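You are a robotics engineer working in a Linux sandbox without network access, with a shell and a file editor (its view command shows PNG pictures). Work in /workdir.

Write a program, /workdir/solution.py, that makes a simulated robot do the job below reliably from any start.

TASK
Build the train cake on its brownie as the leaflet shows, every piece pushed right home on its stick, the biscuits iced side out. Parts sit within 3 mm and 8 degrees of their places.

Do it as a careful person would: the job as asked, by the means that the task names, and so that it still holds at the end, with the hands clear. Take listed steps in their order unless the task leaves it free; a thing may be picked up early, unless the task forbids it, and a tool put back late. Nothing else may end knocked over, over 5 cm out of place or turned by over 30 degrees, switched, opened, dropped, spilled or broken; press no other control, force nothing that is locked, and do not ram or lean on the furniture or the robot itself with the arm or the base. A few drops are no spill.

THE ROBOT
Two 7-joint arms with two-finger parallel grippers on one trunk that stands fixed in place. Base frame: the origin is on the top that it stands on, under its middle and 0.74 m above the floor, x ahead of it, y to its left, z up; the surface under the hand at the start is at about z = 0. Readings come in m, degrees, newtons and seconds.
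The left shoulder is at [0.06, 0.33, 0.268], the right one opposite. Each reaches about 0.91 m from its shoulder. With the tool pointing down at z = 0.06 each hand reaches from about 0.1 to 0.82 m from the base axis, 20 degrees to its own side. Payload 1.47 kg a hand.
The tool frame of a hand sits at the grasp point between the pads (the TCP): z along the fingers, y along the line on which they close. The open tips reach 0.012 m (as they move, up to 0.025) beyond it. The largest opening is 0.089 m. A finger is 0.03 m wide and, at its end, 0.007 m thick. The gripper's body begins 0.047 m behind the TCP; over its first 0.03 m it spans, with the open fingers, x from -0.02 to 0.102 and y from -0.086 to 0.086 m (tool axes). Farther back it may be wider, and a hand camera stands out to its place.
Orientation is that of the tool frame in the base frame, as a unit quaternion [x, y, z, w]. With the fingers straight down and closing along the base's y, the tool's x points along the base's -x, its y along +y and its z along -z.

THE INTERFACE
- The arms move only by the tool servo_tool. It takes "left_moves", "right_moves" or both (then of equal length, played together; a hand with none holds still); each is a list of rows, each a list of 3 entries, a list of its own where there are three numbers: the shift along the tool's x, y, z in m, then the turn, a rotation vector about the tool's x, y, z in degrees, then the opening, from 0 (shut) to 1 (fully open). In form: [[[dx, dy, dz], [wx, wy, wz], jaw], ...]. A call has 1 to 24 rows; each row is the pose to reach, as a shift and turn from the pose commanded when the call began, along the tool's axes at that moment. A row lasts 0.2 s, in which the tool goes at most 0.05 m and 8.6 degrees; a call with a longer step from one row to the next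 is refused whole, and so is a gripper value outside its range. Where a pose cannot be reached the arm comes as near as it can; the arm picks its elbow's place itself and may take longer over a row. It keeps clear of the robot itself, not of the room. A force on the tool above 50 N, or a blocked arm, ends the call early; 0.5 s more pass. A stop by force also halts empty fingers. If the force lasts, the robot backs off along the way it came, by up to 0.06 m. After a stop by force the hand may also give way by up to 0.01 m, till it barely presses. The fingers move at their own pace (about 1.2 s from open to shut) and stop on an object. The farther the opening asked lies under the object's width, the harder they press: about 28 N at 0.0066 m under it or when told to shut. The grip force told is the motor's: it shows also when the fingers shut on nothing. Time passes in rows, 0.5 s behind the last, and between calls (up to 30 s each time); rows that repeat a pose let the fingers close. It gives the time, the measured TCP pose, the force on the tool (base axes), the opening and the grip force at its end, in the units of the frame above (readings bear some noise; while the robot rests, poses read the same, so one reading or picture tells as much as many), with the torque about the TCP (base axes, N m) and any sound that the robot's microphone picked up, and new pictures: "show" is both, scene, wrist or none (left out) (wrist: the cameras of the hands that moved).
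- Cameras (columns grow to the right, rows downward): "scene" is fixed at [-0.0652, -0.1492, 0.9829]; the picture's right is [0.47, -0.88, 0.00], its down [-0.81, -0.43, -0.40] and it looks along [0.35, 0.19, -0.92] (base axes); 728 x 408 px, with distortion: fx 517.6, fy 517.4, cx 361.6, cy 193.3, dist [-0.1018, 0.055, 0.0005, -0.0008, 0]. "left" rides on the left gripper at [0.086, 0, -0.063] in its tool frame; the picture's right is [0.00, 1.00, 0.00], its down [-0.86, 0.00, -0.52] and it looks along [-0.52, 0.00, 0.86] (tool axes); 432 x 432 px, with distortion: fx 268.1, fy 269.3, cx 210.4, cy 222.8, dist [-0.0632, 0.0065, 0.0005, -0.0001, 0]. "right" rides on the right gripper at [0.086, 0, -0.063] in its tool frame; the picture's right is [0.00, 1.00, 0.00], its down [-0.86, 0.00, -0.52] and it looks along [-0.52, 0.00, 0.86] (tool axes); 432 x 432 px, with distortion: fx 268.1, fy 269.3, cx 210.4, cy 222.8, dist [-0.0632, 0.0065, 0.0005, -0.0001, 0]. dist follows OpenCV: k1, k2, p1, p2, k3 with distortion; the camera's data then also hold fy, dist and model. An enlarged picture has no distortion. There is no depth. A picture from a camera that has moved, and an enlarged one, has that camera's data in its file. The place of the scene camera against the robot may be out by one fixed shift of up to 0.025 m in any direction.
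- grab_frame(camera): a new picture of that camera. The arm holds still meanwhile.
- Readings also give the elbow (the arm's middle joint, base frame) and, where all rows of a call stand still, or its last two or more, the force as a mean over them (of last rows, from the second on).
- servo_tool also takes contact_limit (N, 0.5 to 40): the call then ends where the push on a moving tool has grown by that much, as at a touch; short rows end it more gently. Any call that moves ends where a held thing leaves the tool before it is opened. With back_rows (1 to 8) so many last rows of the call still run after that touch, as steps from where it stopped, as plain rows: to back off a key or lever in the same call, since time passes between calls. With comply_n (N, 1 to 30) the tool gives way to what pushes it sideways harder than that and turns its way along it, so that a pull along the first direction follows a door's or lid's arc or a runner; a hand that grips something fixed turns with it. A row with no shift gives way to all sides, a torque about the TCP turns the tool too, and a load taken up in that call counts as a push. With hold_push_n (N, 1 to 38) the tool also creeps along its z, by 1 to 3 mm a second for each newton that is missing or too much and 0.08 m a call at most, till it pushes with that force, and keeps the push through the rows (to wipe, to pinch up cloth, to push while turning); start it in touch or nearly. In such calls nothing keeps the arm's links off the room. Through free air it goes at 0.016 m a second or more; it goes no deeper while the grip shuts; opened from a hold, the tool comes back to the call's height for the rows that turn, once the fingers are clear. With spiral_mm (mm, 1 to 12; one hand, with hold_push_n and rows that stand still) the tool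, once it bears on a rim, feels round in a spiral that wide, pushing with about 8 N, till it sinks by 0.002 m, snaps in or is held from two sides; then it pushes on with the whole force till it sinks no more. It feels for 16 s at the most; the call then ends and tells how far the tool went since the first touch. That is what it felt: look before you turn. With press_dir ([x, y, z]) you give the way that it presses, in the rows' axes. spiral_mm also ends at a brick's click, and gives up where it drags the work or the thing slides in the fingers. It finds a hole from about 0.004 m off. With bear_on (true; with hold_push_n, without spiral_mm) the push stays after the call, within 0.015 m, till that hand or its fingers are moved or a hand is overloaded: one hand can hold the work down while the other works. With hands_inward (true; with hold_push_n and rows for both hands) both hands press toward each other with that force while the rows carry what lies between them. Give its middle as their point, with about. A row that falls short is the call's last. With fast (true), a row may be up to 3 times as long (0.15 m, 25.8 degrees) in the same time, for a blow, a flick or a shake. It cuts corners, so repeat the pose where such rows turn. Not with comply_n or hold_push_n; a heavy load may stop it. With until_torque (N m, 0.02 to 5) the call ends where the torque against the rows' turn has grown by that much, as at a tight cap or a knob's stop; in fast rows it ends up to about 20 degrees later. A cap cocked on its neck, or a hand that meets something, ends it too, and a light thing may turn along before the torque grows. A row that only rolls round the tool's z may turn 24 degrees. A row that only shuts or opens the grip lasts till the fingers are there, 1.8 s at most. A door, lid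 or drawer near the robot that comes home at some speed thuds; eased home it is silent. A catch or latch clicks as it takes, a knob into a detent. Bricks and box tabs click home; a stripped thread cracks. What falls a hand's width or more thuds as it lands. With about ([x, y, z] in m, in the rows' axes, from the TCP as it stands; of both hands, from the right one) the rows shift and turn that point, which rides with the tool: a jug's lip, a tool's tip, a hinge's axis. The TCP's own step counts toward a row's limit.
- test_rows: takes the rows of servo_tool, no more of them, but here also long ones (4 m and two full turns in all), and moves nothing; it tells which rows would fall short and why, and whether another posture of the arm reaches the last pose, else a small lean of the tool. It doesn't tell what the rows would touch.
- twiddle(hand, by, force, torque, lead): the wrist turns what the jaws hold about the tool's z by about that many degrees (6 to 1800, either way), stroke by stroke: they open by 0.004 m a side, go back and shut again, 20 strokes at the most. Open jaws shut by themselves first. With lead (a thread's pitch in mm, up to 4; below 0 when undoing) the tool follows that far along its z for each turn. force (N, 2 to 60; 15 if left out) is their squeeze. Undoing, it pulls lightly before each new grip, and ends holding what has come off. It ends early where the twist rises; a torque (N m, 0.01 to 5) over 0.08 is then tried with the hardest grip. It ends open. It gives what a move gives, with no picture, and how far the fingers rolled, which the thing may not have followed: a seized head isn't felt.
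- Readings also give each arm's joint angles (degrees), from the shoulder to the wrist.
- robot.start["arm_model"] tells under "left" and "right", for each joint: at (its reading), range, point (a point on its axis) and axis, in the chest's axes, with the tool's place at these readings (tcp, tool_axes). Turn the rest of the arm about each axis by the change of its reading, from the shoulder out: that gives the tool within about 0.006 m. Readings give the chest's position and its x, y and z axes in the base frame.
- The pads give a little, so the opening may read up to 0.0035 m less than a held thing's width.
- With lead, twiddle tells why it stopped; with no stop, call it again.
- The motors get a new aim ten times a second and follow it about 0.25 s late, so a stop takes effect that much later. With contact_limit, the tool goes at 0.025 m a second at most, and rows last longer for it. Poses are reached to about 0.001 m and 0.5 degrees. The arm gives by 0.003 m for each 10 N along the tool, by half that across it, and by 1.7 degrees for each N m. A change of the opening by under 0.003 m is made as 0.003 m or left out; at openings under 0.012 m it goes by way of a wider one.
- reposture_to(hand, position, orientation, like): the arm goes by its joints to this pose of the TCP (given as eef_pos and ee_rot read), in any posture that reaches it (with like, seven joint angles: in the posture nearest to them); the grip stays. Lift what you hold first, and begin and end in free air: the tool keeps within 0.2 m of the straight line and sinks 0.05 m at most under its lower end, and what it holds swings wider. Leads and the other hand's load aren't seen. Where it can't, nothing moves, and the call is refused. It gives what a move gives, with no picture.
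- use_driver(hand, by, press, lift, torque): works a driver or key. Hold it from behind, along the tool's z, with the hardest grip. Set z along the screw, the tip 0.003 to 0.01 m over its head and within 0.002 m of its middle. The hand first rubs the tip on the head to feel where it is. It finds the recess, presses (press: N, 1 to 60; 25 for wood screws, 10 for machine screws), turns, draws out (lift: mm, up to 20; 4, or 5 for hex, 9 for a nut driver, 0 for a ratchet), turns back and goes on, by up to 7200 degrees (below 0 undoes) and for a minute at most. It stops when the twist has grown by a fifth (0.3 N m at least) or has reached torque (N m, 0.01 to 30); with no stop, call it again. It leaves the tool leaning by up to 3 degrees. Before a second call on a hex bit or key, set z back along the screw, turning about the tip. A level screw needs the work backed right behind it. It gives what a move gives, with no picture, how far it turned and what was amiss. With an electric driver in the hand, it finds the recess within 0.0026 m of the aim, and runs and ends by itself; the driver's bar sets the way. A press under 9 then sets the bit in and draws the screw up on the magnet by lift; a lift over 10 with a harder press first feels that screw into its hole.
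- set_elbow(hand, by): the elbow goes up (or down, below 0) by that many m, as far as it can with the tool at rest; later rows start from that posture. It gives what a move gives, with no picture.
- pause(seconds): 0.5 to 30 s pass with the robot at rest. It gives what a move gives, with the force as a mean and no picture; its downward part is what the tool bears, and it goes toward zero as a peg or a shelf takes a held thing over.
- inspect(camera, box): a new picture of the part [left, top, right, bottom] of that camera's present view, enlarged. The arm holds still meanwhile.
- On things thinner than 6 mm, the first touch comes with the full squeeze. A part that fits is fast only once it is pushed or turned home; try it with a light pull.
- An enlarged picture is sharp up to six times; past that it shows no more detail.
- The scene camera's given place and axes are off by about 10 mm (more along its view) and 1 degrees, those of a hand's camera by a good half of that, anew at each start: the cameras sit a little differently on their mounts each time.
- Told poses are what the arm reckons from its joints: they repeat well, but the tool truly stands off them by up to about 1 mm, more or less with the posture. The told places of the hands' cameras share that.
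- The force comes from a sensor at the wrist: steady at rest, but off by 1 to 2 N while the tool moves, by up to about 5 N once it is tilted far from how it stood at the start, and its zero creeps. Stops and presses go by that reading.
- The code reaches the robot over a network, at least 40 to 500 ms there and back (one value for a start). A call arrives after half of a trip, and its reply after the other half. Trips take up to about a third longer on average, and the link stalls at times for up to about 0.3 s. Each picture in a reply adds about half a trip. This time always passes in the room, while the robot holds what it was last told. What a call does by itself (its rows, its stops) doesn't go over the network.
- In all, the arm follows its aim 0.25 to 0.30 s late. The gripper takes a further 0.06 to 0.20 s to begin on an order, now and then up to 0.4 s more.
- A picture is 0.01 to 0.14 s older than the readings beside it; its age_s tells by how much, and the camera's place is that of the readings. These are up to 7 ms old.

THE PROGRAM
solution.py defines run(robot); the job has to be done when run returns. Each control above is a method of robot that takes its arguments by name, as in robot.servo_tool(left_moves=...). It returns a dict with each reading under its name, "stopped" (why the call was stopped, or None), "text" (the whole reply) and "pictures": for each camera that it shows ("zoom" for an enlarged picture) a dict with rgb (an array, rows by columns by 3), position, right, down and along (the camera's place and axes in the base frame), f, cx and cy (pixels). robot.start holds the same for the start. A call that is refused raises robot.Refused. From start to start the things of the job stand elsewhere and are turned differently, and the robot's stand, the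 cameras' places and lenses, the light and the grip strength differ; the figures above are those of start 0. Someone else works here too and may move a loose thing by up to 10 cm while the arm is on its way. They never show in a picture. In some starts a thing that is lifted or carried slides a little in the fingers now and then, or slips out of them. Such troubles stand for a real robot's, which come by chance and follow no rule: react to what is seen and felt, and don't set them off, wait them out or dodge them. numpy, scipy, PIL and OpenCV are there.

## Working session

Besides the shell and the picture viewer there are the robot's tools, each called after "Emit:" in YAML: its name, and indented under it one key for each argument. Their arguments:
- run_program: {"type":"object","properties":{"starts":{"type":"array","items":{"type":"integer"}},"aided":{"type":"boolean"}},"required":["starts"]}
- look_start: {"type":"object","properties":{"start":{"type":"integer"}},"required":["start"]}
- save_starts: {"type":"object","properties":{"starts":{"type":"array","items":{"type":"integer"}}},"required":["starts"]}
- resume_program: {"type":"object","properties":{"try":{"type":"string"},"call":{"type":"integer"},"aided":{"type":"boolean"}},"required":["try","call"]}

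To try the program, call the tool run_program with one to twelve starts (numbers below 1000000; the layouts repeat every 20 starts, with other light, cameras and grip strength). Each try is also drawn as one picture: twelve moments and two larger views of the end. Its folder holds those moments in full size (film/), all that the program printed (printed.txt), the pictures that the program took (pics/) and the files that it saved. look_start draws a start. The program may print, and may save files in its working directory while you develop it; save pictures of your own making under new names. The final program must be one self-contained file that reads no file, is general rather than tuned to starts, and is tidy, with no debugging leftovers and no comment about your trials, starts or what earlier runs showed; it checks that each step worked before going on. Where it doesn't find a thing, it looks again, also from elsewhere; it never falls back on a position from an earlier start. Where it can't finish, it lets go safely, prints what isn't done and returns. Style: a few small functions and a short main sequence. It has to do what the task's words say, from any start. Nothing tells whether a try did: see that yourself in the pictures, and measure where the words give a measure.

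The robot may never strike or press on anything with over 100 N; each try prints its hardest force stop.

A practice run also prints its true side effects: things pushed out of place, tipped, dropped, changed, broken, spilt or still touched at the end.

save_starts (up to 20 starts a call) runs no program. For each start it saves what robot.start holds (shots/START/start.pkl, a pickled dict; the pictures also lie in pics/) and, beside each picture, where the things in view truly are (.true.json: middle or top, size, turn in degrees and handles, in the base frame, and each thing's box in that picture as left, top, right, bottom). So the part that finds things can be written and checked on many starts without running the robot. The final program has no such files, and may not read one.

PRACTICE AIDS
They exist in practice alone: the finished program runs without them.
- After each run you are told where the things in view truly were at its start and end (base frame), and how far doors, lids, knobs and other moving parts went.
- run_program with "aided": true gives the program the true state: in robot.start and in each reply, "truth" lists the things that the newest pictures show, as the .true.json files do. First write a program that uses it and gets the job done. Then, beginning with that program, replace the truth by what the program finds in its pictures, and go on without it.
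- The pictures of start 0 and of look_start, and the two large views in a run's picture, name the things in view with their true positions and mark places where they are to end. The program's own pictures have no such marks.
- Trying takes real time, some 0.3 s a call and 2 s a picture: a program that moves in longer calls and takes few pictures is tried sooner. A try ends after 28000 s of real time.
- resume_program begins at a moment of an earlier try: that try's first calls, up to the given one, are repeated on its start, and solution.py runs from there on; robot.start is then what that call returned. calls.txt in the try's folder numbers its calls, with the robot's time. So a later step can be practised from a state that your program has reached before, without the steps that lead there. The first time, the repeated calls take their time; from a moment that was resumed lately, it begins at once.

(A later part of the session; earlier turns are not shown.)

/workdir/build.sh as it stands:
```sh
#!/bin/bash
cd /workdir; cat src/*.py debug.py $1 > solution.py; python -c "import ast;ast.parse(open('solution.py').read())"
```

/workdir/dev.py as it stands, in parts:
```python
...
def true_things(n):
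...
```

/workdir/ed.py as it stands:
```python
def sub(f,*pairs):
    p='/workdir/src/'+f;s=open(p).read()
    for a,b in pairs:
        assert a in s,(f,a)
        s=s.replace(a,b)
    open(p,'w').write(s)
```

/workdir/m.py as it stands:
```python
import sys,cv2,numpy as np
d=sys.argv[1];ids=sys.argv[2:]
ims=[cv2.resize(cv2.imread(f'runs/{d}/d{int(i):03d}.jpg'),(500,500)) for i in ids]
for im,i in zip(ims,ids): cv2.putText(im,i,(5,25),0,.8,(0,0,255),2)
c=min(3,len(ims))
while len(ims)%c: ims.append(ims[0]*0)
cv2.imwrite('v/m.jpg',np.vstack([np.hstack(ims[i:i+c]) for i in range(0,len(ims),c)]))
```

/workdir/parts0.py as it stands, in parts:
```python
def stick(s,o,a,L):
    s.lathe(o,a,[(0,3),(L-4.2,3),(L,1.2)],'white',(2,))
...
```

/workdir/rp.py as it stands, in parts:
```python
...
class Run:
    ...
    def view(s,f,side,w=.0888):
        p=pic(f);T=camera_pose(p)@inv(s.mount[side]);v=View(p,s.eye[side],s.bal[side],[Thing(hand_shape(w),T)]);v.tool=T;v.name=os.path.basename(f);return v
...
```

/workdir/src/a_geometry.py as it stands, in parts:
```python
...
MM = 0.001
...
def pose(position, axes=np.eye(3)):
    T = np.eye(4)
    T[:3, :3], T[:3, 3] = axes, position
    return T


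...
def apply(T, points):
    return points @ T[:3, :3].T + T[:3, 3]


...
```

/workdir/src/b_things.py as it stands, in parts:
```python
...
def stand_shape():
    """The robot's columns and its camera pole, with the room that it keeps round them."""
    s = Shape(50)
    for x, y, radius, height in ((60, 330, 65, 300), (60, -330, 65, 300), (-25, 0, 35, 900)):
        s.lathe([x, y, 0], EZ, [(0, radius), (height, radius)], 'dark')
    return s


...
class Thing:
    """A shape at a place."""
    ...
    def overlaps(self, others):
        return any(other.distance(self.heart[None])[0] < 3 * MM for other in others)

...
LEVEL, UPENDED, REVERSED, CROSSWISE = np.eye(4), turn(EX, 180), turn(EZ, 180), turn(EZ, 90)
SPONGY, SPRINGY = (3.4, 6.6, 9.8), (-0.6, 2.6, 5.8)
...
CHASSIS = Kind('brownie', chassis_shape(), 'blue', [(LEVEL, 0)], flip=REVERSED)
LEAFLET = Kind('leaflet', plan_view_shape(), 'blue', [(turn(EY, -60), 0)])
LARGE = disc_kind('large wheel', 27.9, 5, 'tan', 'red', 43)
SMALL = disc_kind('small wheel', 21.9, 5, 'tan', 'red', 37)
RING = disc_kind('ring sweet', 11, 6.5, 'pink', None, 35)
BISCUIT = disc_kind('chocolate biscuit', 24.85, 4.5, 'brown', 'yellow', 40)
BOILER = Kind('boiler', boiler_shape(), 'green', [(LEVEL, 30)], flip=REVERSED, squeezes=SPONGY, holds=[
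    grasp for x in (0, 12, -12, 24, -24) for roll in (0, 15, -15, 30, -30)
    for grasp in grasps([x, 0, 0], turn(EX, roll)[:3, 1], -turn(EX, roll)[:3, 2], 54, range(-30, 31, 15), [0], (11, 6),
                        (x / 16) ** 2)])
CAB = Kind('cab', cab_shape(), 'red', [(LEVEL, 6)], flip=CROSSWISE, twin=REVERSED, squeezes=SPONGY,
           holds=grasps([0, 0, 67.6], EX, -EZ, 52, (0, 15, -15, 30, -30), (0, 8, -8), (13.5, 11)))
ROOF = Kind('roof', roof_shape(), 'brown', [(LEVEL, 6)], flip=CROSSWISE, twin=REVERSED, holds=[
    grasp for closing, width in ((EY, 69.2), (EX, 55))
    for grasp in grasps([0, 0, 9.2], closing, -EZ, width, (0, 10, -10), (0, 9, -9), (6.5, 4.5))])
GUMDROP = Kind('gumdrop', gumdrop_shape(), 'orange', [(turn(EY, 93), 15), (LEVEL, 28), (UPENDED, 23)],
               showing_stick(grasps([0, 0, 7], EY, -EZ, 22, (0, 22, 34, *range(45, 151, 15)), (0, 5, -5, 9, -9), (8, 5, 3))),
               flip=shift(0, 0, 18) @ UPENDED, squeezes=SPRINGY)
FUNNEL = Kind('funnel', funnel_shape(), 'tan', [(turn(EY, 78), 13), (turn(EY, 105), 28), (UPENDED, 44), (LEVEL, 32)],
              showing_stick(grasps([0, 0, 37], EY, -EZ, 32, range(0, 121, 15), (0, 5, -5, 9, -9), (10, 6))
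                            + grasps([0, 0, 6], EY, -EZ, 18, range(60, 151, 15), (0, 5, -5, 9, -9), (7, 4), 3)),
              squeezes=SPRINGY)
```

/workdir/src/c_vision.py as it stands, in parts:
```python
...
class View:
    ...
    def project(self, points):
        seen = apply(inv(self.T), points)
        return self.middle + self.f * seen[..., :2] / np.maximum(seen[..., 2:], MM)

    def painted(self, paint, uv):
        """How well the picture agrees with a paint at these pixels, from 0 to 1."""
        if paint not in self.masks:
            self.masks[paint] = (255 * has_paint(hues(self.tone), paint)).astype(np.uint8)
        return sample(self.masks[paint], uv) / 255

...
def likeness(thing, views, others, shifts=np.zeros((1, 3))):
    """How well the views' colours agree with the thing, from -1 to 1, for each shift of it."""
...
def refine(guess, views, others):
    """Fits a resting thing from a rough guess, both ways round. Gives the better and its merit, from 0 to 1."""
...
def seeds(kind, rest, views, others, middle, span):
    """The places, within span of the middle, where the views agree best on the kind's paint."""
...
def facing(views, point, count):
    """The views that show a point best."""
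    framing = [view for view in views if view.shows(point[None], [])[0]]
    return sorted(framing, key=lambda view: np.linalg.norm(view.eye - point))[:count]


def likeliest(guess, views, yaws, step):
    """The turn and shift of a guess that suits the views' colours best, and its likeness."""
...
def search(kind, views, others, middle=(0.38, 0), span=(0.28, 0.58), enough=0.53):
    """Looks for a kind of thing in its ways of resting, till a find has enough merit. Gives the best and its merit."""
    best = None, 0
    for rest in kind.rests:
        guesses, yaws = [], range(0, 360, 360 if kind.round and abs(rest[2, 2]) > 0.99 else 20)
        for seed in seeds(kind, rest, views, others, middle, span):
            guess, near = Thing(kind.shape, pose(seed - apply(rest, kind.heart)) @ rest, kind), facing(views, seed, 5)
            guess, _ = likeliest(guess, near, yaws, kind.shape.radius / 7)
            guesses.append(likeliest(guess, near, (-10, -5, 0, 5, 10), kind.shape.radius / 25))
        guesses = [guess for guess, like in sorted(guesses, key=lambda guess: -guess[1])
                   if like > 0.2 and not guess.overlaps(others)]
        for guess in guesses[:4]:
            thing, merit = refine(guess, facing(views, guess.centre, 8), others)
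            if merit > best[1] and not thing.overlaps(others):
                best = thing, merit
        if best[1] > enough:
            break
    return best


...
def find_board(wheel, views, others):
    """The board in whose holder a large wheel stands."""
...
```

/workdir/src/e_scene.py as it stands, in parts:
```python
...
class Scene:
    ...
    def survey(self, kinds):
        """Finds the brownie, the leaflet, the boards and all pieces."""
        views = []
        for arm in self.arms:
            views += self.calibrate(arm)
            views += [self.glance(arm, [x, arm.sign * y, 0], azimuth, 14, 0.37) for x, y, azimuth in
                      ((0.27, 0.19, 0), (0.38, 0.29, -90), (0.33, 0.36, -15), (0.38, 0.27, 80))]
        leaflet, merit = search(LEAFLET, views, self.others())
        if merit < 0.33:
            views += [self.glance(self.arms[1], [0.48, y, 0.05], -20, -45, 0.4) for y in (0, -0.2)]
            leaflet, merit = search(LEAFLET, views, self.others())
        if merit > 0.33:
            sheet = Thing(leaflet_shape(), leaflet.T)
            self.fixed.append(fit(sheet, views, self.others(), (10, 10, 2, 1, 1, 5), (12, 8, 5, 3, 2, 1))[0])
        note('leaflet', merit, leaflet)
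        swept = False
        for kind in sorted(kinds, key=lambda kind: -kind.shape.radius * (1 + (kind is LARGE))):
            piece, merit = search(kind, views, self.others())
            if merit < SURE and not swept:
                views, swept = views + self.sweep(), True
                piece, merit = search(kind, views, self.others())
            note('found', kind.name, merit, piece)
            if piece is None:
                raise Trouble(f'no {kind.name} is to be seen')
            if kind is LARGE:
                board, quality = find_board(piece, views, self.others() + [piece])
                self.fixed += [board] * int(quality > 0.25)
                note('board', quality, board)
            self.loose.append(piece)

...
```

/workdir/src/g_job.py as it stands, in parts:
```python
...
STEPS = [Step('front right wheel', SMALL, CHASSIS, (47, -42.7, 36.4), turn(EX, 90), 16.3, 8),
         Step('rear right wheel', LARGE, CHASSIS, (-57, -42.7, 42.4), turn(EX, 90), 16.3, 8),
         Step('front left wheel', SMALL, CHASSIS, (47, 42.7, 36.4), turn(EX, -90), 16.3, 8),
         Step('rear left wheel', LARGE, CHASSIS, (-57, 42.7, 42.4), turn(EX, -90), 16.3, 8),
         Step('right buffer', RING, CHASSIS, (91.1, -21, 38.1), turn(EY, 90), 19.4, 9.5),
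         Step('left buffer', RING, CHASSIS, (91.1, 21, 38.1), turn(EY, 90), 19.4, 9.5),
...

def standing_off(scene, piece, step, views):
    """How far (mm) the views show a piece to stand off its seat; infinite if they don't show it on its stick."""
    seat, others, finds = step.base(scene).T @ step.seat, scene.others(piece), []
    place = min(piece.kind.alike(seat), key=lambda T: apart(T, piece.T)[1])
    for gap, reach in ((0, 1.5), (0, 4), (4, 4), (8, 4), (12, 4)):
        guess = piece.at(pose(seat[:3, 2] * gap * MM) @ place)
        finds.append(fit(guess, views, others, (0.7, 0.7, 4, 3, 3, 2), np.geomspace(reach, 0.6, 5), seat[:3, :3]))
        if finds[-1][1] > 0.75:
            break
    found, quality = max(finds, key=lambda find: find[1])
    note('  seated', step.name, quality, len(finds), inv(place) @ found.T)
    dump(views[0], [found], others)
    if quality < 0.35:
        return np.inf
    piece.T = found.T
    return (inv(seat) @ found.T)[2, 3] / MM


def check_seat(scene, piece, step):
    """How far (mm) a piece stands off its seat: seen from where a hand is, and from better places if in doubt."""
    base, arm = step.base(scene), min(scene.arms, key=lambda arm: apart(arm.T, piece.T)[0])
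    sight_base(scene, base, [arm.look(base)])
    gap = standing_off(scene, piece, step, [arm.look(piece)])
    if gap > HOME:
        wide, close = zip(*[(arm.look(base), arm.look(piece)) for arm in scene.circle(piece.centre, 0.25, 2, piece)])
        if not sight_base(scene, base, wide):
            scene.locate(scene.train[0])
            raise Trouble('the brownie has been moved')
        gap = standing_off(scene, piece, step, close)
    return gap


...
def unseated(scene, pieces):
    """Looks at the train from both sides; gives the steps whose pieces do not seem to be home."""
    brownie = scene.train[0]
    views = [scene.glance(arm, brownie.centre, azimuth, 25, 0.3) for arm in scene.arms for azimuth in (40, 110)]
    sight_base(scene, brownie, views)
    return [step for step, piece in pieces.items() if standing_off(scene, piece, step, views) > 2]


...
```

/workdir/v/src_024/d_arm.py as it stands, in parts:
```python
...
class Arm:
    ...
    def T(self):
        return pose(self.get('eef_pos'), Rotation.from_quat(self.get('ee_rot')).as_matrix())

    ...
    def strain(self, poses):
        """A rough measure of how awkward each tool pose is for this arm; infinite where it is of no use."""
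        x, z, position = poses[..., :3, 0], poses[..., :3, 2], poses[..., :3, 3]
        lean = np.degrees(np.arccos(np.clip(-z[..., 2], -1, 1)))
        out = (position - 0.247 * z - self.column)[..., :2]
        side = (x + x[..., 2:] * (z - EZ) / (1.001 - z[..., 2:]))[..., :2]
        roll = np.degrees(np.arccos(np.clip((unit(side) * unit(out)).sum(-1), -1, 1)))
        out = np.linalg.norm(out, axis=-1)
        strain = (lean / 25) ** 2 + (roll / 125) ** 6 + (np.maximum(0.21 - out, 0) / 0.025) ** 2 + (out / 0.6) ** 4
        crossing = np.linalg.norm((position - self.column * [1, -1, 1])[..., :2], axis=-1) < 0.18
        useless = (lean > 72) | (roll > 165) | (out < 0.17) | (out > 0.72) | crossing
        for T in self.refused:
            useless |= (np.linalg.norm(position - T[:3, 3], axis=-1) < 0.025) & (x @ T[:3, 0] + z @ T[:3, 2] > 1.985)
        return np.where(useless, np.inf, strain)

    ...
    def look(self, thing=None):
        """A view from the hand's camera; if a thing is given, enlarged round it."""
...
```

```bash
cd /workdir && python - <<'E'
from ed import sub
sub('c_vision.py',
('''    """Looks for a kind of thing in its ways of resting, till a find has enough merit. Gives the best and its merit."""
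    best = None, 0
    for rest in kind.rests:
''','''    """Looks for a kind of thing in its ways of resting, till a find has enough merit. Gives the best and its merit.

    A later, less usual way of resting has to suit the views clearly better than an earlier one.
    """
    best = None, 0
    for rest in kind.rests:
        rival = 1.12 * best[1]
'''),
('if merit > best[1] and not thing.overlaps(others):','if merit > max(best[1], rival) and not thing.overlaps(others):'))
sub('b_things.py',
('''              squeezes=SPRINGY)
''','''              squeezes=SPRINGY)
PLAINEST_FIRST = [BOILER, CAB, LARGE, ROOF, FUNNEL, BISCUIT, SMALL, GUMDROP, RING]
'''))
sub('e_scene.py',('key=lambda kind: -kind.shape.radius * (1 + (kind is LARGE))','key=PLAINEST_FIRST.index'))
sub('d_arm.py',('(np.maximum(0.21 - out, 0) / 0.025) ** 2','(np.maximum(0.21 - out, 0) / 0.019) ** 2'))
sub('g_job.py',
('def standing_off(scene, piece, step, views):','def standing_off(scene, piece, step, views, least):'),
('''    """How far (mm) the views show a piece to stand off its seat; infinite if they don't show it on its stick."""''','''    """How far (mm) a piece stands off its seat; infinite unless the least share of its edges shows it on its stick."""'''),
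('''    if quality < 0.35:
        return np.inf''','''    if quality < least:
        return np.inf'''),
('standing_off(scene, piece, step, [arm.look(piece)])','standing_off(scene, piece, step, [arm.look(piece)], 0.55)'),
('standing_off(scene, piece, step, close)','standing_off(scene, piece, step, close, 0.45)'),
('standing_off(scene, piece, step, views) > 2','standing_off(scene, piece, step, views, 0.35) > 2'))
E
tail -8 src/b_things.py; cat > t18.py <<'E'
"""replays the survey's search on a run's pictures"""
from rp import *
for run in sys.argv[1:]:
    r=Run(run);TT=true_things(r.n);t0=time.time()
    fs=[f for f in r.files if 'zoom' not in f and 'scene' not in f][2:20]
    V=[r.view(f,'left' if 'left' in f else 'right') for f in fs]
    O=[t for t in TT if t.kind in (CHASSIS,LEAFLET)]+[Thing(stand_shape(),LEVEL)];out=[]
    for kind in sorted([s.kind for s in STEPS],key=PLAINEST_FIRST.index):
        p,m=search(kind,V,O)
        if p is None: out.append(kind.name+' NONE');continue
        d=min(np.linalg.norm(t.centre-p.centre) for t in TT if t.kind is kind)*1e3
        out.append('%s %.2f%s'%(kind.name[:5],m,' OFF%.0f'%d if d>11 else ''))
        if kind is LARGE:
            b,q=find_board(p,V,O+[p]);O+=[b]*int(q>.25);out.append('b %.2f'%q)
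        O.append(p)
    print(run,'%.0fs'%(time.time()-t0),'; '.join(out),flush=True)
E
export OMP_NUM_THREADS=1 OPENBLAS_NUM_THREADS=1; ./build.sh; timeout 400 python t18.py 025_start45 025_start13
```

```text
               flip=shift(0, 0, 18) @ UPENDED, squeezes=SPRINGY)
FUNNEL = Kind('funnel', funnel_shape(), 'tan', [(turn(EY, 78), 13), (turn(EY, 105), 28), (UPENDED, 44), (LEVEL, 32)],
              showing_stick(grasps([0, 0, 37], EY, -EZ, 32, range(0, 121, 15), (0, 5, -5, 9, -9), (10, 6))
                            + grasps([0, 0, 6], EY, -EZ, 18, range(60, 151, 15), (0, 5, -5, 9, -9), (7, 4), 3)),
              squeezes=SPRINGY)
PLAINEST_FIRST = [BOILER, CAB, LARGE, ROOF, FUNNEL, BISCUIT, SMALL, GUMDROP, RING]


025_start45 58s boile 0.67; cab 0.59; large 0.58; b 0.47; large 0.50 OFF87; b 0.24; roof 0.69; funne 0.67; choco 0.57; small 0.57; small 0.38 OFF231; gumdr 0.64; ring  0.52; ring  0.51
left 0.829129781192584 [ 4.36  2.25 -0.06]
right 0.8146737330241802 [ 2.22  2.38 -1.16]
025_start13 47s boile 0.65; cab 0.57; large 0.59; b 0.47; large 0.57; b 0.49; roof 0.70; funne 0.63; choco 0.60; small 0.55; small 0.52; gumdr 0.64; ring  0.60; ring  0.46
```

```bash
cd /workdir && export OMP_NUM_THREADS=1 OPENBLAS_NUM_THREADS=1 && cat > t19.py <<'E'
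from rp import *
r=Run('025_start45');TT=true_things(5)
fs=[f for f in r.files if 'zoom' not in f and 'scene' not in f][2:20]
V=[r.view(f,'left' if 'left' in f else 'right') for f in fs]
O=[t for t in TT if t.kind in (CHASSIS,LEAFLET,BOILER,CAB)]+[t for t in TT if t.kind is LARGE and t.T[1,3]<0]
L=[t for t in TT if t.kind is LARGE and t.T[1,3]>0][0];print(L.centre*1e3)
kind=LARGE
for rest in kind.rests[:1]:
    yaws=range(0, 360, 360 if kind.round and abs(rest[2, 2]) > 0.99 else 20)
    for seed in seeds(kind, rest, V, O, (0.38,0),(0.28,0.58)):
        guess, near = Thing(kind.shape, pose(seed - apply(rest, kind.heart)) @ rest, kind), facing(V, seed, 5)
        guess, l0 = likeliest(guess, near, yaws, kind.shape.radius / 7)
        g,l=likeliest(guess, near, (-10, -5, 0, 5, 10), kind.shape.radius / 25)
        t,m=refine(g,facing(V,g.centre,8),O)
        print(seed*1e3,'%.2f %.2f'%(l0,l),g.centre*1e3,g.T[:3,2],'-> %.2f'%m,t.centre*1e3)
near=facing(V,L.centre,5);print(likeness(L,near,[]),likeness(L,near,O),[likeness(L,[v],O)[0].round(2) for v in near])
ims=[]
for v in facing(V,L.centre,8):
    u,w=v.project(L.centre).astype(int);im=np.clip((v.tone/16)**2-6,0,255).astype(np.uint8);v.painted('tan',np.zeros((1,2)))
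    pad=lambda a:cv2.resize(np.pad(a,((50,50),(50,50),(0,0)))[w:w+100,u:u+100],None,fx=2,fy=2)
    ims.append(np.vstack([pad(im),pad(np.dstack([v.masks['tan']]*3))]))
cv2.imwrite('v/m.jpg',np.hstack(ims)[...,::-1])
E
python t19.py
```

```text
[244.65 219.96  43.  ]
[219.47 501.9   43.  ] 0.31 0.31 [229.94 493.7   43.  ] [0.26 0.97 0.  ] -> 0.14 [232.19 488.72  40.22]
[139.82 574.91  43.  ] 0.30 0.26 [121.16 593.57  43.  ] [0.5  0.87 0.  ] -> 0.17 [126.67 599.13  44.78]
[192.92 574.91  43.  ] 0.31 0.30 [212.49 604.04  43.  ] [0.57 0.82 0.  ] -> 0.14 [214.79 593.29  40.07]
[ 246.02 -175.12   43.  ] 0.49 0.50 [ 250.12 -179.22   43.  ] [-0.94 -0.34  0.  ] -> 0.45 [ 247.12 -184.82   32.76]
[259.3  136.84  43.  ] 0.48 0.52 [259.3  133.65  43.  ] [-0.98  0.17  0.  ] -> 0.50 [255.39 134.8   30.62]
[246.02 209.85  43.  ] 0.43 0.44 [241.93 219.64  43.  ] [-1.  0.  0.] -> 0.49 [244.54 218.48  45.69]
[392.05 309.41  43.  ] 0.33 0.36 [390.45 313.51  43.  ] [-0.82  0.57  0.  ] -> 0.29 [392.64 315.75  33.36]
[100.  395.7  43. ] 0.28 0.30 [106.6  380.22  43.  ] [0.17 0.98 0.  ] -> 0.19 [109.26 377.34  41.65]
[0.5] [0.49] [np.float64(0.35), np.float64(0.43), np.float64(0.4), np.float64(0.2), np.float64(0.45)]
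```

View /workdir/v/m.jpg

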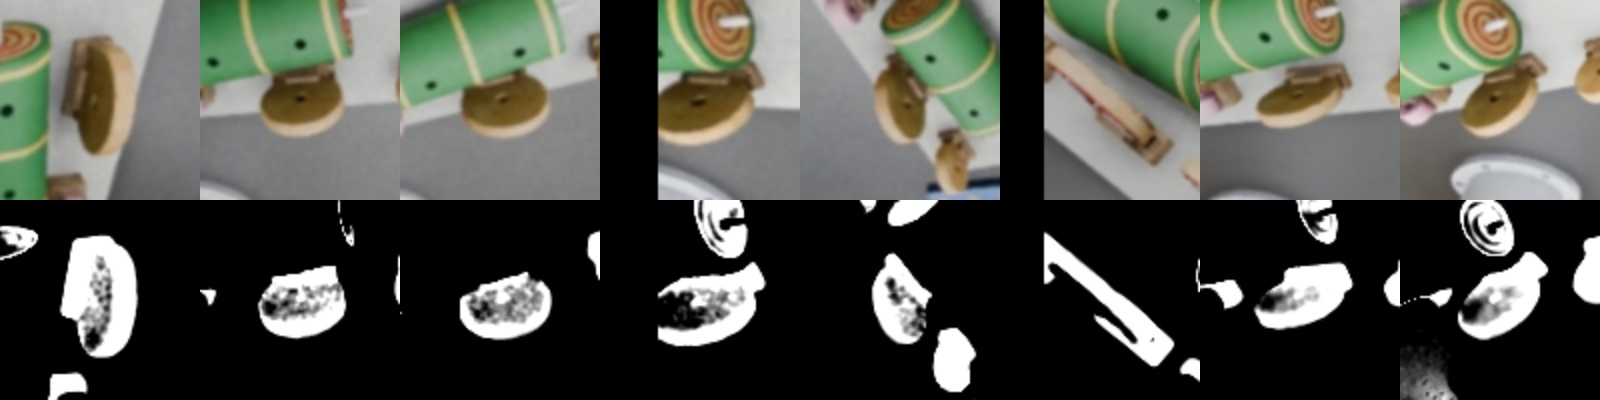

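```bash
cd /workdir && python - <<'E'
from ed import sub
sub('c_vision.py',
('''            thing, merit = refine(guess, facing(views, guess.centre, 8), others)
''','''            thing, merit = refine(guess, facing(views, guess.centre, 8), others)
            merit *= np.interp(abs(thing.heart - guess.heart)[2] / MM, (6, 14), (1, 0.7))
'''))
E
export OMP_NUM_THREADS=1 OPENBLAS_NUM_THREADS=1; ./build.sh; timeout 400 python t18.py 025_start45; (nohup python t18.py 025_start{11,12,14,15,16,17,18,19,46,49} 024_start{1,2,3,4,5,6,7,8,9,10} > v/t18.txt 2>&1 &)
```

```text
025_start45 54s boile 0.67; cab 0.59; large 0.58; b 0.47; large 0.49; b 0.46; roof 0.69; funne 0.67; choco 0.57; small 0.57; small 0.53; gumdr 0.64; ring  0.52; ring  0.51
```

Emit:
run_program:
  starts: [45,8]

```text
start 45: the program ran to its end; ended at 1183 s after 626 calls; force stops 0; side effects: none; picture: runs/026_start45/film.png
truly, at the start (base frame, m): brownie chassis middle [0.321, -0.004, 0.069], turned -91.0 degrees; small biscuit wheel middle [0.254, 0.136, 0.037], turned -84.0 degrees; large biscuit wheel middle [0.245, 0.22, 0.043], turned -84.0 degrees; ring sweet middle [0.236, 0.3, 0.035], turned -84.0 degrees; small biscuit wheel middle [0.245, -0.18, 0.037], turned -90.0 degrees; large biscuit wheel middle [0.245, -0.265, 0.043], turned -90.0 degrees; ring sweet middle [0.245, -0.345, 0.035], turned -90.0 degrees; swiss roll boiler middle [0.297, 0.236, 0.033], turned 14.0 degrees; chocolate biscuit middle [0.32, -0.345, 0.04], turned -90.0 degrees; cake cab middle [0.328, -0.184, 0.042], turned 116.0 degrees; chocolate roof middle [0.439, -0.151, 0.019], turned -167.0 degrees; wafer funnel middle [0.351, 0.138, 0.019], turned 66.0 degrees; gumdrop dome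 middle [0.507, -0.358, 0.011], turned 114.0 degrees; train cake leaflet middle [0.605, -0.025, 0.133], turned -90.0 degrees; second train cake board middle [0.325, -0.265, 0.016], turned -90.0 degrees; first train cake board middle [0.324, 0.229, 0.016], turned -84.0 degrees
truly, at the end (base frame, m): brownie chassis middle [0.322, -0.004, 0.069], turned -91.0 degrees; small biscuit wheel middle [0.275, 0.04, 0.036], turned 179.0 degrees; large biscuit wheel middle [0.379, 0.039, 0.042], turned 179.0 degrees; ring sweet middle [0.23, 0.018, 0.037], turned -91.0 degrees; small biscuit wheel middle [0.274, -0.046, 0.036], turned -1.0 degrees; large biscuit wheel middle [0.378, -0.047, 0.042], turned -1.0 degrees; ring sweet middle [0.23, -0.024, 0.038], turned -90.0 degrees; swiss roll boiler middle [0.288, -0.003, 0.081], turned -91.0 degrees; chocolate biscuit middle [0.239, -0.002, 0.082], turned -91.0 degrees; cake cab middle [0.382, -0.005, 0.09], turned 89.0 degrees; chocolate roof middle [0.382, -0.005, 0.135], turned 89.0 degrees; wafer funnel middle [0.269, -0.003, 0.117], turned -155.0 degrees; gumdrop dome middle [0.323, -0.004, 0.107], turned 108.0 degrees

start 8: the program ran to its end; ended at 1177 s after 755 calls; force stops 0; side effects: tc funnel broken; picture: runs/026_start8/film.png
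truly, at the start (base frame, m): brownie chassis middle [0.256, -0.084, 0.069], turned -91.0 degrees; small biscuit wheel middle [0.186, 0.076, 0.037], turned -86.0 degrees; large biscuit wheel middle [0.181, 0.16, 0.043], turned -86.0 degrees; small biscuit wheel middle [0.208, -0.234, 0.037], turned -94.0 degrees; large biscuit wheel middle [0.202, -0.319, 0.043], turned -94.0 degrees; ring sweet middle [0.197, -0.399, 0.035], turned -94.0 degrees; swiss roll boiler middle [0.311, 0.065, 0.033], turned 85.0 degrees; chocolate biscuit middle [0.272, -0.404, 0.04], turned -94.0 degrees; cake cab middle [0.303, -0.229, 0.042], turned -119.0 degrees; chocolate roof middle [0.347, -0.334, 0.019], turned -4.0 degrees; wafer funnel middle [0.294, 0.213, 0.019], turned 97.0 degrees; gumdrop dome middle [0.351, -0.415, 0.032], turned -94.0 degrees; train cake leaflet middle [0.534, -0.082, 0.133], turned -91.0 degrees; second train cake board middle [0.282, -0.325, 0.016], turned -94.0 degrees; first train cake board middle [0.26, 0.165, 0.016], turned -86.0 degrees
truly, at the end (base frame, m): brownie chassis middle [0.26, -0.084, 0.069], turned -91.0 degrees; small biscuit wheel middle [0.213, -0.04, 0.036], turned 179.0 degrees; large biscuit wheel middle [0.317, -0.041, 0.042], turned 179.0 degrees; ring sweet middle [0.169, -0.062, 0.037], turned -91.0 degrees; ring sweet middle [0.168, -0.104, 0.037], turned -91.0 degrees; swiss roll boiler middle [0.227, -0.083, 0.081], turned -92.0 degrees; chocolate biscuit middle [0.179, -0.082, 0.082], turned -92.0 degrees; chocolate roof middle [0.32, -0.085, 0.135], turned 89.0 degrees; wafer funnel middle [0.286, 0.357, 0.011], turned -33.0 degrees; first train cake board middle [0.26, 0.165, 0.016], turned -86.0 degrees
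Stopped: the funnel could not be put on. Not done: funnel.
```

```bash
cd /workdir && cat v/t18.txt | cut -c1-220; sed -n '/===== funnel/,$p' runs/026_start8/log.txt | grep -v "    out\|flips\|confirm" | cut -c1-250 | head -120
```

```text
left 0.8173927284638061 [ 2.6  -3.41  7.56]
right 0.8348294434470377 [ 2.2  -5.81 10.22]
025_start11 35s boile 0.77; cab 0.61; large 0.58; b 0.53; large 0.58; b 0.44; roof 0.67; funne 0.66; choco 0.63; small 0.58; small 0.57; gumdr 0.62; ring  0.56; ring  0.55
left 0.8121908409127174 [ -1.16  -0.19 -10.88]
right 0.7954655870445344 [  3.92  -2.11 -13.42]
Traceback (most recent call last):
  File "/workdir/t18.py", line 11, in <module>
    d=min(np.linalg.norm(t.centre-p.centre) for t in TT if t.kind is kind)*1e3
      ~~~^^^^^^^^^^^^^^^^^^^^^^^^^^^^^^^^^^^^^^^^^^^^^^^^^^^^^^^^^^^^^^^^^
ValueError: min() iterable argument is empty
1210 ===== funnel 743.70 995.40
1225   recheck funnel 0.78 @[294.2 213.8 19.9] d<[-0.3 -0.3 0.5] [-0.1 0.4 -0.6]>
1226 no plan 2 310
1226 no plan 2 167
1232 plan right 1.48 grasp 0.06 strain [1.4] crowd [0.0] checks 4 <[202.2 -75.4 153.6] az 125 lean 28 to 126>
1234 plan left 6.78 grasp 3.76 strain [2.6 0.0] crowd [0.3 0.0] checks 350 <[286.7 212.6 40.3] az -171 lean 4 to 9> <[289.0 361.8 37.2] az 60 lean 3 to -120>
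     (d109)
1246   grip -0.60 18.40 0.10
1248   grip 2.60 17.60 6.40
1252   in hand 0.83 1 @[-9.1 0.5 20.5] d<[-0.7 0.5 0.4] [0.1 0.1 -0.4]> 6.40
     (d110)
1252 plan left 0.05 grasp 0 strain [0.0] crowd [0.0] checks 2 <[288.6 362.3 37.7] az 60 lean 3 to -125>
1276   felt to -1.50
1288   recheck funnel 0.74 @[286.6 356.7 11.6] d<[0.8 2.5 0.4] [0.3 -0.2 -0.1]>
1293 plan right 6.53 grasp 0.66 strain [4.3 1.4] crowd [0.1 0.0] checks 38 <[271.0 329.7 33.1] az 60 lean 49 to -120> <[200.2 -72.5 151.7] az 125 lean 28 to 126>
     (d111)
1305   grip -0.60 32.80 0.00
1307   grip 2.60 26.00 6.30
1308 TROUBLE stopped in row 1 (right hand): the held thing left the tool; the commanded pose is now the measured one
1325   recheck funnel 0.60 @[285.6 357.4 11.5] d<[4.3 9.2 -3.5] [0.1 0.2 -121.7]>
1330 plan right 6.46 grasp 0.66 strain [4.3 1.4] crowd [0.1 0.0] checks 36 <[269.3 331.0 33.3] az 58 lean 48 to -122> <[200.2 -72.5 151.7] az 125 lean 28 to 126>
     (d112)
1343   grip -0.60 32.40 0.00
1345   grip 2.60 29.60 0.10
1348   grip 5.80 26.80 0.40
1350 TROUBLE the fingers found no funnel
1351 TROUBLE the arm fell short
1352 TROUBLE the arm fell short
1352 TROUBLE the arm fell short
1353 TROUBLE the arm fell short
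1354 TROUBLE the arm fell short
```

```bash
cd /workdir && python m.py 026_start8 109 110 111 112; sed -n '/1252 plan left/,/1293 plan/p' runs/026_start8/log.txt | cut -c1-200; grep "funnel" runs/026_start8/log.txt | head -4; tail -40 runs/026_start8/calls.txt | tr '\n' ';'; python dg.py 026
```

```text
1252 plan left 0.05 grasp 0 strain [0.0] crowd [0.0] checks 2 <[288.6 362.3 37.7] az 60 lean 3 to -125>
1270     out 9 push -0.40 side [-0.2 0.0 0.0] g 6.20 [0.4 -0.1 -0.1]
1271     out 6 push -0.20 side [-0.1 -0.2 0.0] g 6.10 [0.5 -0.7 0.5]
1272     out 3 push -0.10 side [-0.3 0.2 0.0] g 6.70 [0.5 -0.5 0.3]
1273     out 1.50 push -0.40 side [-0.3 0.1 0.0] g 6.20 [0.3 -0.6 -0.3]
1275     out 0.00 push 0.20 side [0.0 0.1 0.0] g 6.50 [0.6 -0.8 0.5]
1276     out -1.50 push 6.20 side [-2.2 -0.5 0.0] g 6.60 [0.7 -0.8 2.0]
1276   felt to -1.50
1288       flips 0.74 0.00
1288   recheck funnel 0.74 @[286.6 356.7 11.6] d<[0.8 2.5 0.4] [0.3 -0.2 -0.1]>
1288   confirm funnel 0.63 @[286.6 356.1 11.1] d<[-0.0 -0.7 -0.6] [-0.2 0.1 -0.0]>
1293 plan right 6.53 grasp 0.66 strain [4.3 1.4] crowd [0.1 0.0] checks 38 <[271.0 329.7 33.1] az 60 lean 49 to -120> <[200.2 -72.5 151.7] az 125 lean 28 to 126>
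  98 found funnel 0.61 @[294.5 214.1 19.4]
 151   confirm funnel 0.60 @[295.0 214.0 19.6] d<[0.4 0.2 0.2] [0.1 0.3 -1.5]>
 211   confirm funnel 0.63 @[295.2 214.3 19.6] d<[0.6 0.4 0.2] [0.1 0.2 -0.8]>
 426   confirm funnel 0.64 @[294.6 214.3 19.1] d<[0.1 0.1 -0.2] [-0.2 0.9 0.2]>
716 1113.3 s pause;717 1114.0 s servo_tool;718 1115.2 s servo_tool;719 1117.3 s servo_tool;720 1123.0 s servo_tool;721 1125.9 s servo_tool;722 1126.0 s test_rows;723 1129.9 s servo_tool;724 1130.0 s grab_frame;725 1130.2 s inspect;726 1130.4 s test_rows;727 1135.9 s servo_tool;728 1137.4 s servo_tool;729 1137.5 s grab_frame;730 1137.7 s inspect;731 1143.8 s servo_tool;732 1144.7 s servo_tool;733 1144.8 s test_rows;734 1144.9 s test_rows;735 1146.0 s servo_tool;736 1152.3 s servo_tool;737 1154.5 s servo_tool;738 1154.6 s inspect;739 1158.2 s servo_tool;740 1158.3 s inspect;741 1161.5 s servo_tool;742 1162.6 s servo_tool;743 1163.7 s pause;744 1164.6 s servo_tool;745 1165.7 s pause;746 1167.1 s servo_tool;747 1168.2 s pause;748 1169.5 s servo_tool;749 1171.6 s servo_tool;750 1172.7 s servo_tool;751 1173.6 s servo_tool;752 1174.5 s servo_tool;753 1175.4 s servo_tool;754 1176.3 s servo_tool;755 1177.2 s servo_tool;026_start8 1354 16
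   151|front right | confirm ring sweet 0.43 @[175.7 240.7 36.3] d<[0.1 -0.5 -0.3] [0.0 -0.2 0.0]>
   284|front left w| confirm ring sweet 0.43 @[197.2 -398.7 34.4] d<[0.5 0.2 -0.1] [0.0 -0.1 0.1]>
   426|right buffer| confirm ring sweet 0.44 @[175.8 241.1 35.9] d<[-0.2 -0.0 -0.2] [-0.0 0.6 0.5]>
   480|right buffer| felt to 15.40 x3
   535|right buffer| TROUBLE the right buffer does not go on
   569|right buffer| confirm ring sweet 0.41 @[285.5 356.6 11.6] d<[0.3 0.1 -0.0] [-0.1 0.0 0.1]>
   649|left buffer| confirm ring sweet 0.32 @[198.4 -396.0 35.1] d<[0.8 2.3 0.7] [-0.0 -0.6 -0.6]>
   654|left buffer| no plan 2 1860
   677|left buffer| no plan 1 13
   706|left buffer| felt to 9.50
   714|left buffer| seated left buffer 1.00 3 <[-0.1 0.1 8.0] [-0.6 0.3 0.0]> x2
  1226|funnel| no plan 2 310
026_start45      5
   178|front right | confirm ring sweet 0.41 @[234.0 297.9 37.6] d<[-2.6 -1.2 -1.2] [0.0 -0.1 -0.3]>
   246|rear right w| confirm ring sweet 0.30 @[235.0 299.9 38.9] d<[-1.6 0.8 0.1] [0.1 -0.2 0.2]>
  1092|dome| no plan 2 375
  1115|dome| no plan 1 23
  1165|dome| felt to 12
```

View /workdir/v/m.jpg

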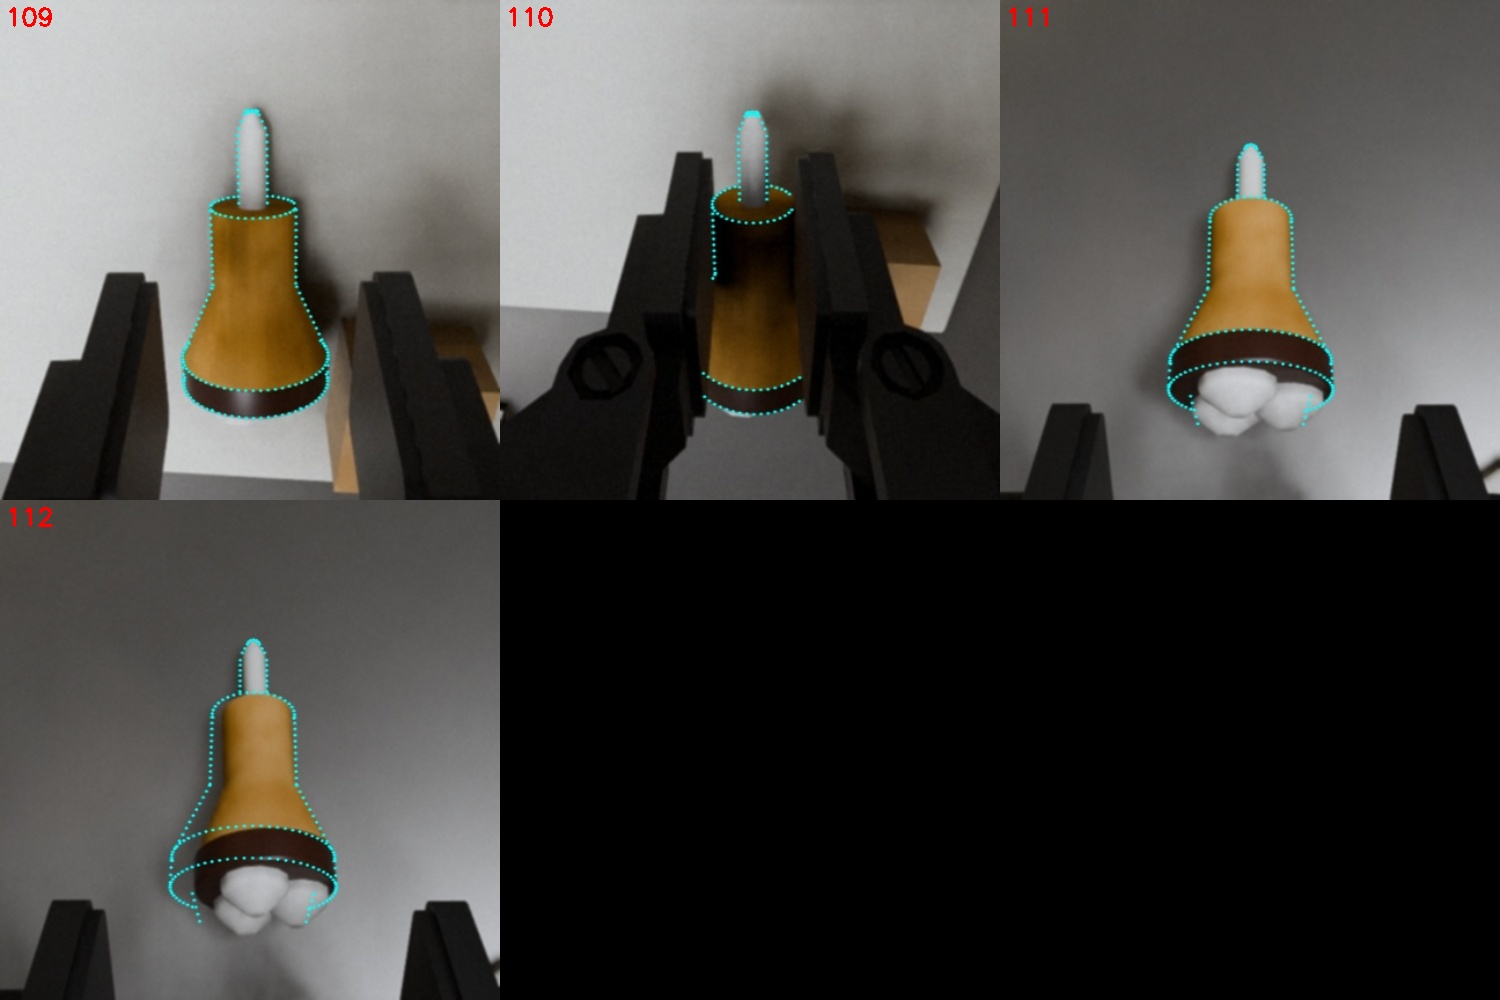

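```bash
cd /workdir && for s in funnel dome boiler cab; do echo "== $s"; for d in runs/02[346]_*; do awk -v s="$s" '/=====/{on=($3==s && $4 ~ /^[0-9]/)} on && /  grip /{printf "%s:%s/%s ", $3,$4,$5}' $d/log.txt | sed "s|^|$(basename $d) |"; echo; done; done
```

```text
== funnel
023_start0 -3:35.20/0.10 0.20:31.60/0.30 3.40:30.40/6.50 
024_start1 -0.60:32.80/0.00 2.60:31.20/3.90 
024_start10 -0.60:32.40/0.00 2.60:31.20/3.50 
024_start2 -0.60:32.00/0.00 2.60:31.30/3.70 
024_start3 -0.60:32.80/0.10 2.60:31.20/2.60 
024_start4 -0.60:32.90/0.10 2.60:31.30/2.80 -0.60:32.90/0.00 2.60:31.30/2.70 


024_start7 -0.60:18.60/0.10 2.60:17.50/4.10 -0.60:31.90/0.00 2.60:30.80/3.70 


026_start45 -0.60:32.50/0.10 2.60:31.30/3.10 
026_start8 -0.60:18.40/0.10 2.60:17.60/6.40 -0.60:32.80/0.00 2.60:26.00/6.30 -0.60:32.40/0.00 2.60:29.60/0.10 5.80:26.80/0.40 
== dome
023_start0 -3:24.80/0.00 0.20:22.00/1.20 3.40:21.20/8.60 
024_start1 -0.60:22.50/1.10 2.60:22.00/5.20 
024_start10 -0.60:22.40/0.70 2.60:21.60/6.70 
024_start2 -0.60:22.70/0.10 2.60:21.60/6.70 
024_start3 -0.60:23.10/0.10 2.60:21.60/5.40 
024_start4 -0.60:22.00/0.20 2.60:21.70/5.20 
024_start5 -0.60:22.70/0.40 2.60:22.10/5.30 -0.60:22.40/0.80 2.60:22.10/5.50 -0.60:22.40/0.90 2.60:22.10/5.20 -0.60:22.40/0.10 2.60:22.10/5.00 -0.60:22.70/0.30 2.60:22.10/5.40 -0.60:22.40/0.20 2.60:22.10/5.60 -0.60:22.70/0.00 2.60:22.10/5.60 -0.60:22.70/0.70 2.60:22.10/4.50 
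024_start6 -0.60:24.00/3.00 -0.60:22.80/0.00 2.60:21.10/4.20 -0.60:23.30/1.50 2.60:22.80/7.40 -0.60:22.80/0.00 2.60:22.10/6.50 -0.60:22.80/0.10 2.60:21.60/6.10 -0.60:23.30/0.40 2.60:22.10/6.40 -0.60:23.30/0.10 2.60:21.60/6.00 -0.60:22.80/0.00 2.60:21.60/6.00 -0.60:22.80/0.10 2.60:21.60/5.30 
024_start7 -0.60:22.40/0.60 2.60:22.00/4.80 

024_start9 -0.60:22.40/0.10 2.60:21.60/4.10 -0.60:22.40/0.10 2.60:19.60/0.30 5.80:17.20/0.30 -0.60:24.50/2.60 -0.60:24.50/2.10 2.60:23.60/8.90 -0.60:23.60/1.30 2.60:23.10/6.90 -0.60:24.00/1.60 2.60:22.80/8.00 -0.60:24.80/4.00 
026_start45 -0.60:23.10/0.00 2.60:21.60/4.80 
026_start8 -0.60:23.20/0.00 2.60:21.60/7.10 
== boiler
023_start0 -3:57.20/0.00 0.20:54.00/0.10 3.40:50.10/1.50 6.60:48.00/2.70 
024_start1 3.40:51.20/0.80 6.60:48.50/2.70 
024_start10 3.40:51.20/0.60 6.60:46.40/3.10 
024_start2 3.40:51.10/0.90 6.60:47.20/2.50 
024_start3 3.40:51.20/0.50 6.60:48.00/2.50 
024_start4 3.40:50.80/1.50 6.60:48.70/2.30 9.80:45.90/5.50 
024_start5 3.40:51.20/1.20 6.60:48.00/2.60 
024_start6 3.40:51.10/0.50 6.60:48.00/2.40 9.80:45.60/4.10 
024_start7 3.40:51.30/0.80 6.60:47.90/2.90 
024_start8 3.40:50.00/1.90 6.60:48.80/2.60 
024_start9 3.40:51.20/1.30 6.60:48.80/3.30 
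026_start45 3.40:50.80/1.40 6.60:48.50/3.40 
026_start8 3.40:51.20/1.40 6.60:47.60/3.70 
== cab
023_start0 -3:54.90/0.10 0.20:52.00/1.20 3.40:47.60/1.80 6.60:45.60/2.80 
024_start1 3.40:48.80/1.50 6.60:45.50/2.70 
024_start10 3.40:49.20/1.20 6.60:47.60/4.70 
024_start2 3.40:49.30/1.50 6.60:45.40/2.70 
024_start3 3.40:50.10/1.50 6.60:46.00/2.10 9.80:43.60/4.40 
024_start4 3.40:49.30/2.00 6.60:45.90/3.00 
024_start5 3.40:48.80/1.70 6.60:46.10/3.80 
024_start6 3.40:48.70/1.00 6.60:46.10/2.70 
024_start7 3.40:49.00/1.60 6.60:46.00/2.60 

024_start9 3.40:48.80/1.30 6.60:46.70/1.80 9.80:43.50/4.60 
026_start45 3.40:49.60/1.40 6.60:45.60/2.60 
026_start8 3.40:49.60/1.40 6.60:45.20/2.70 
```

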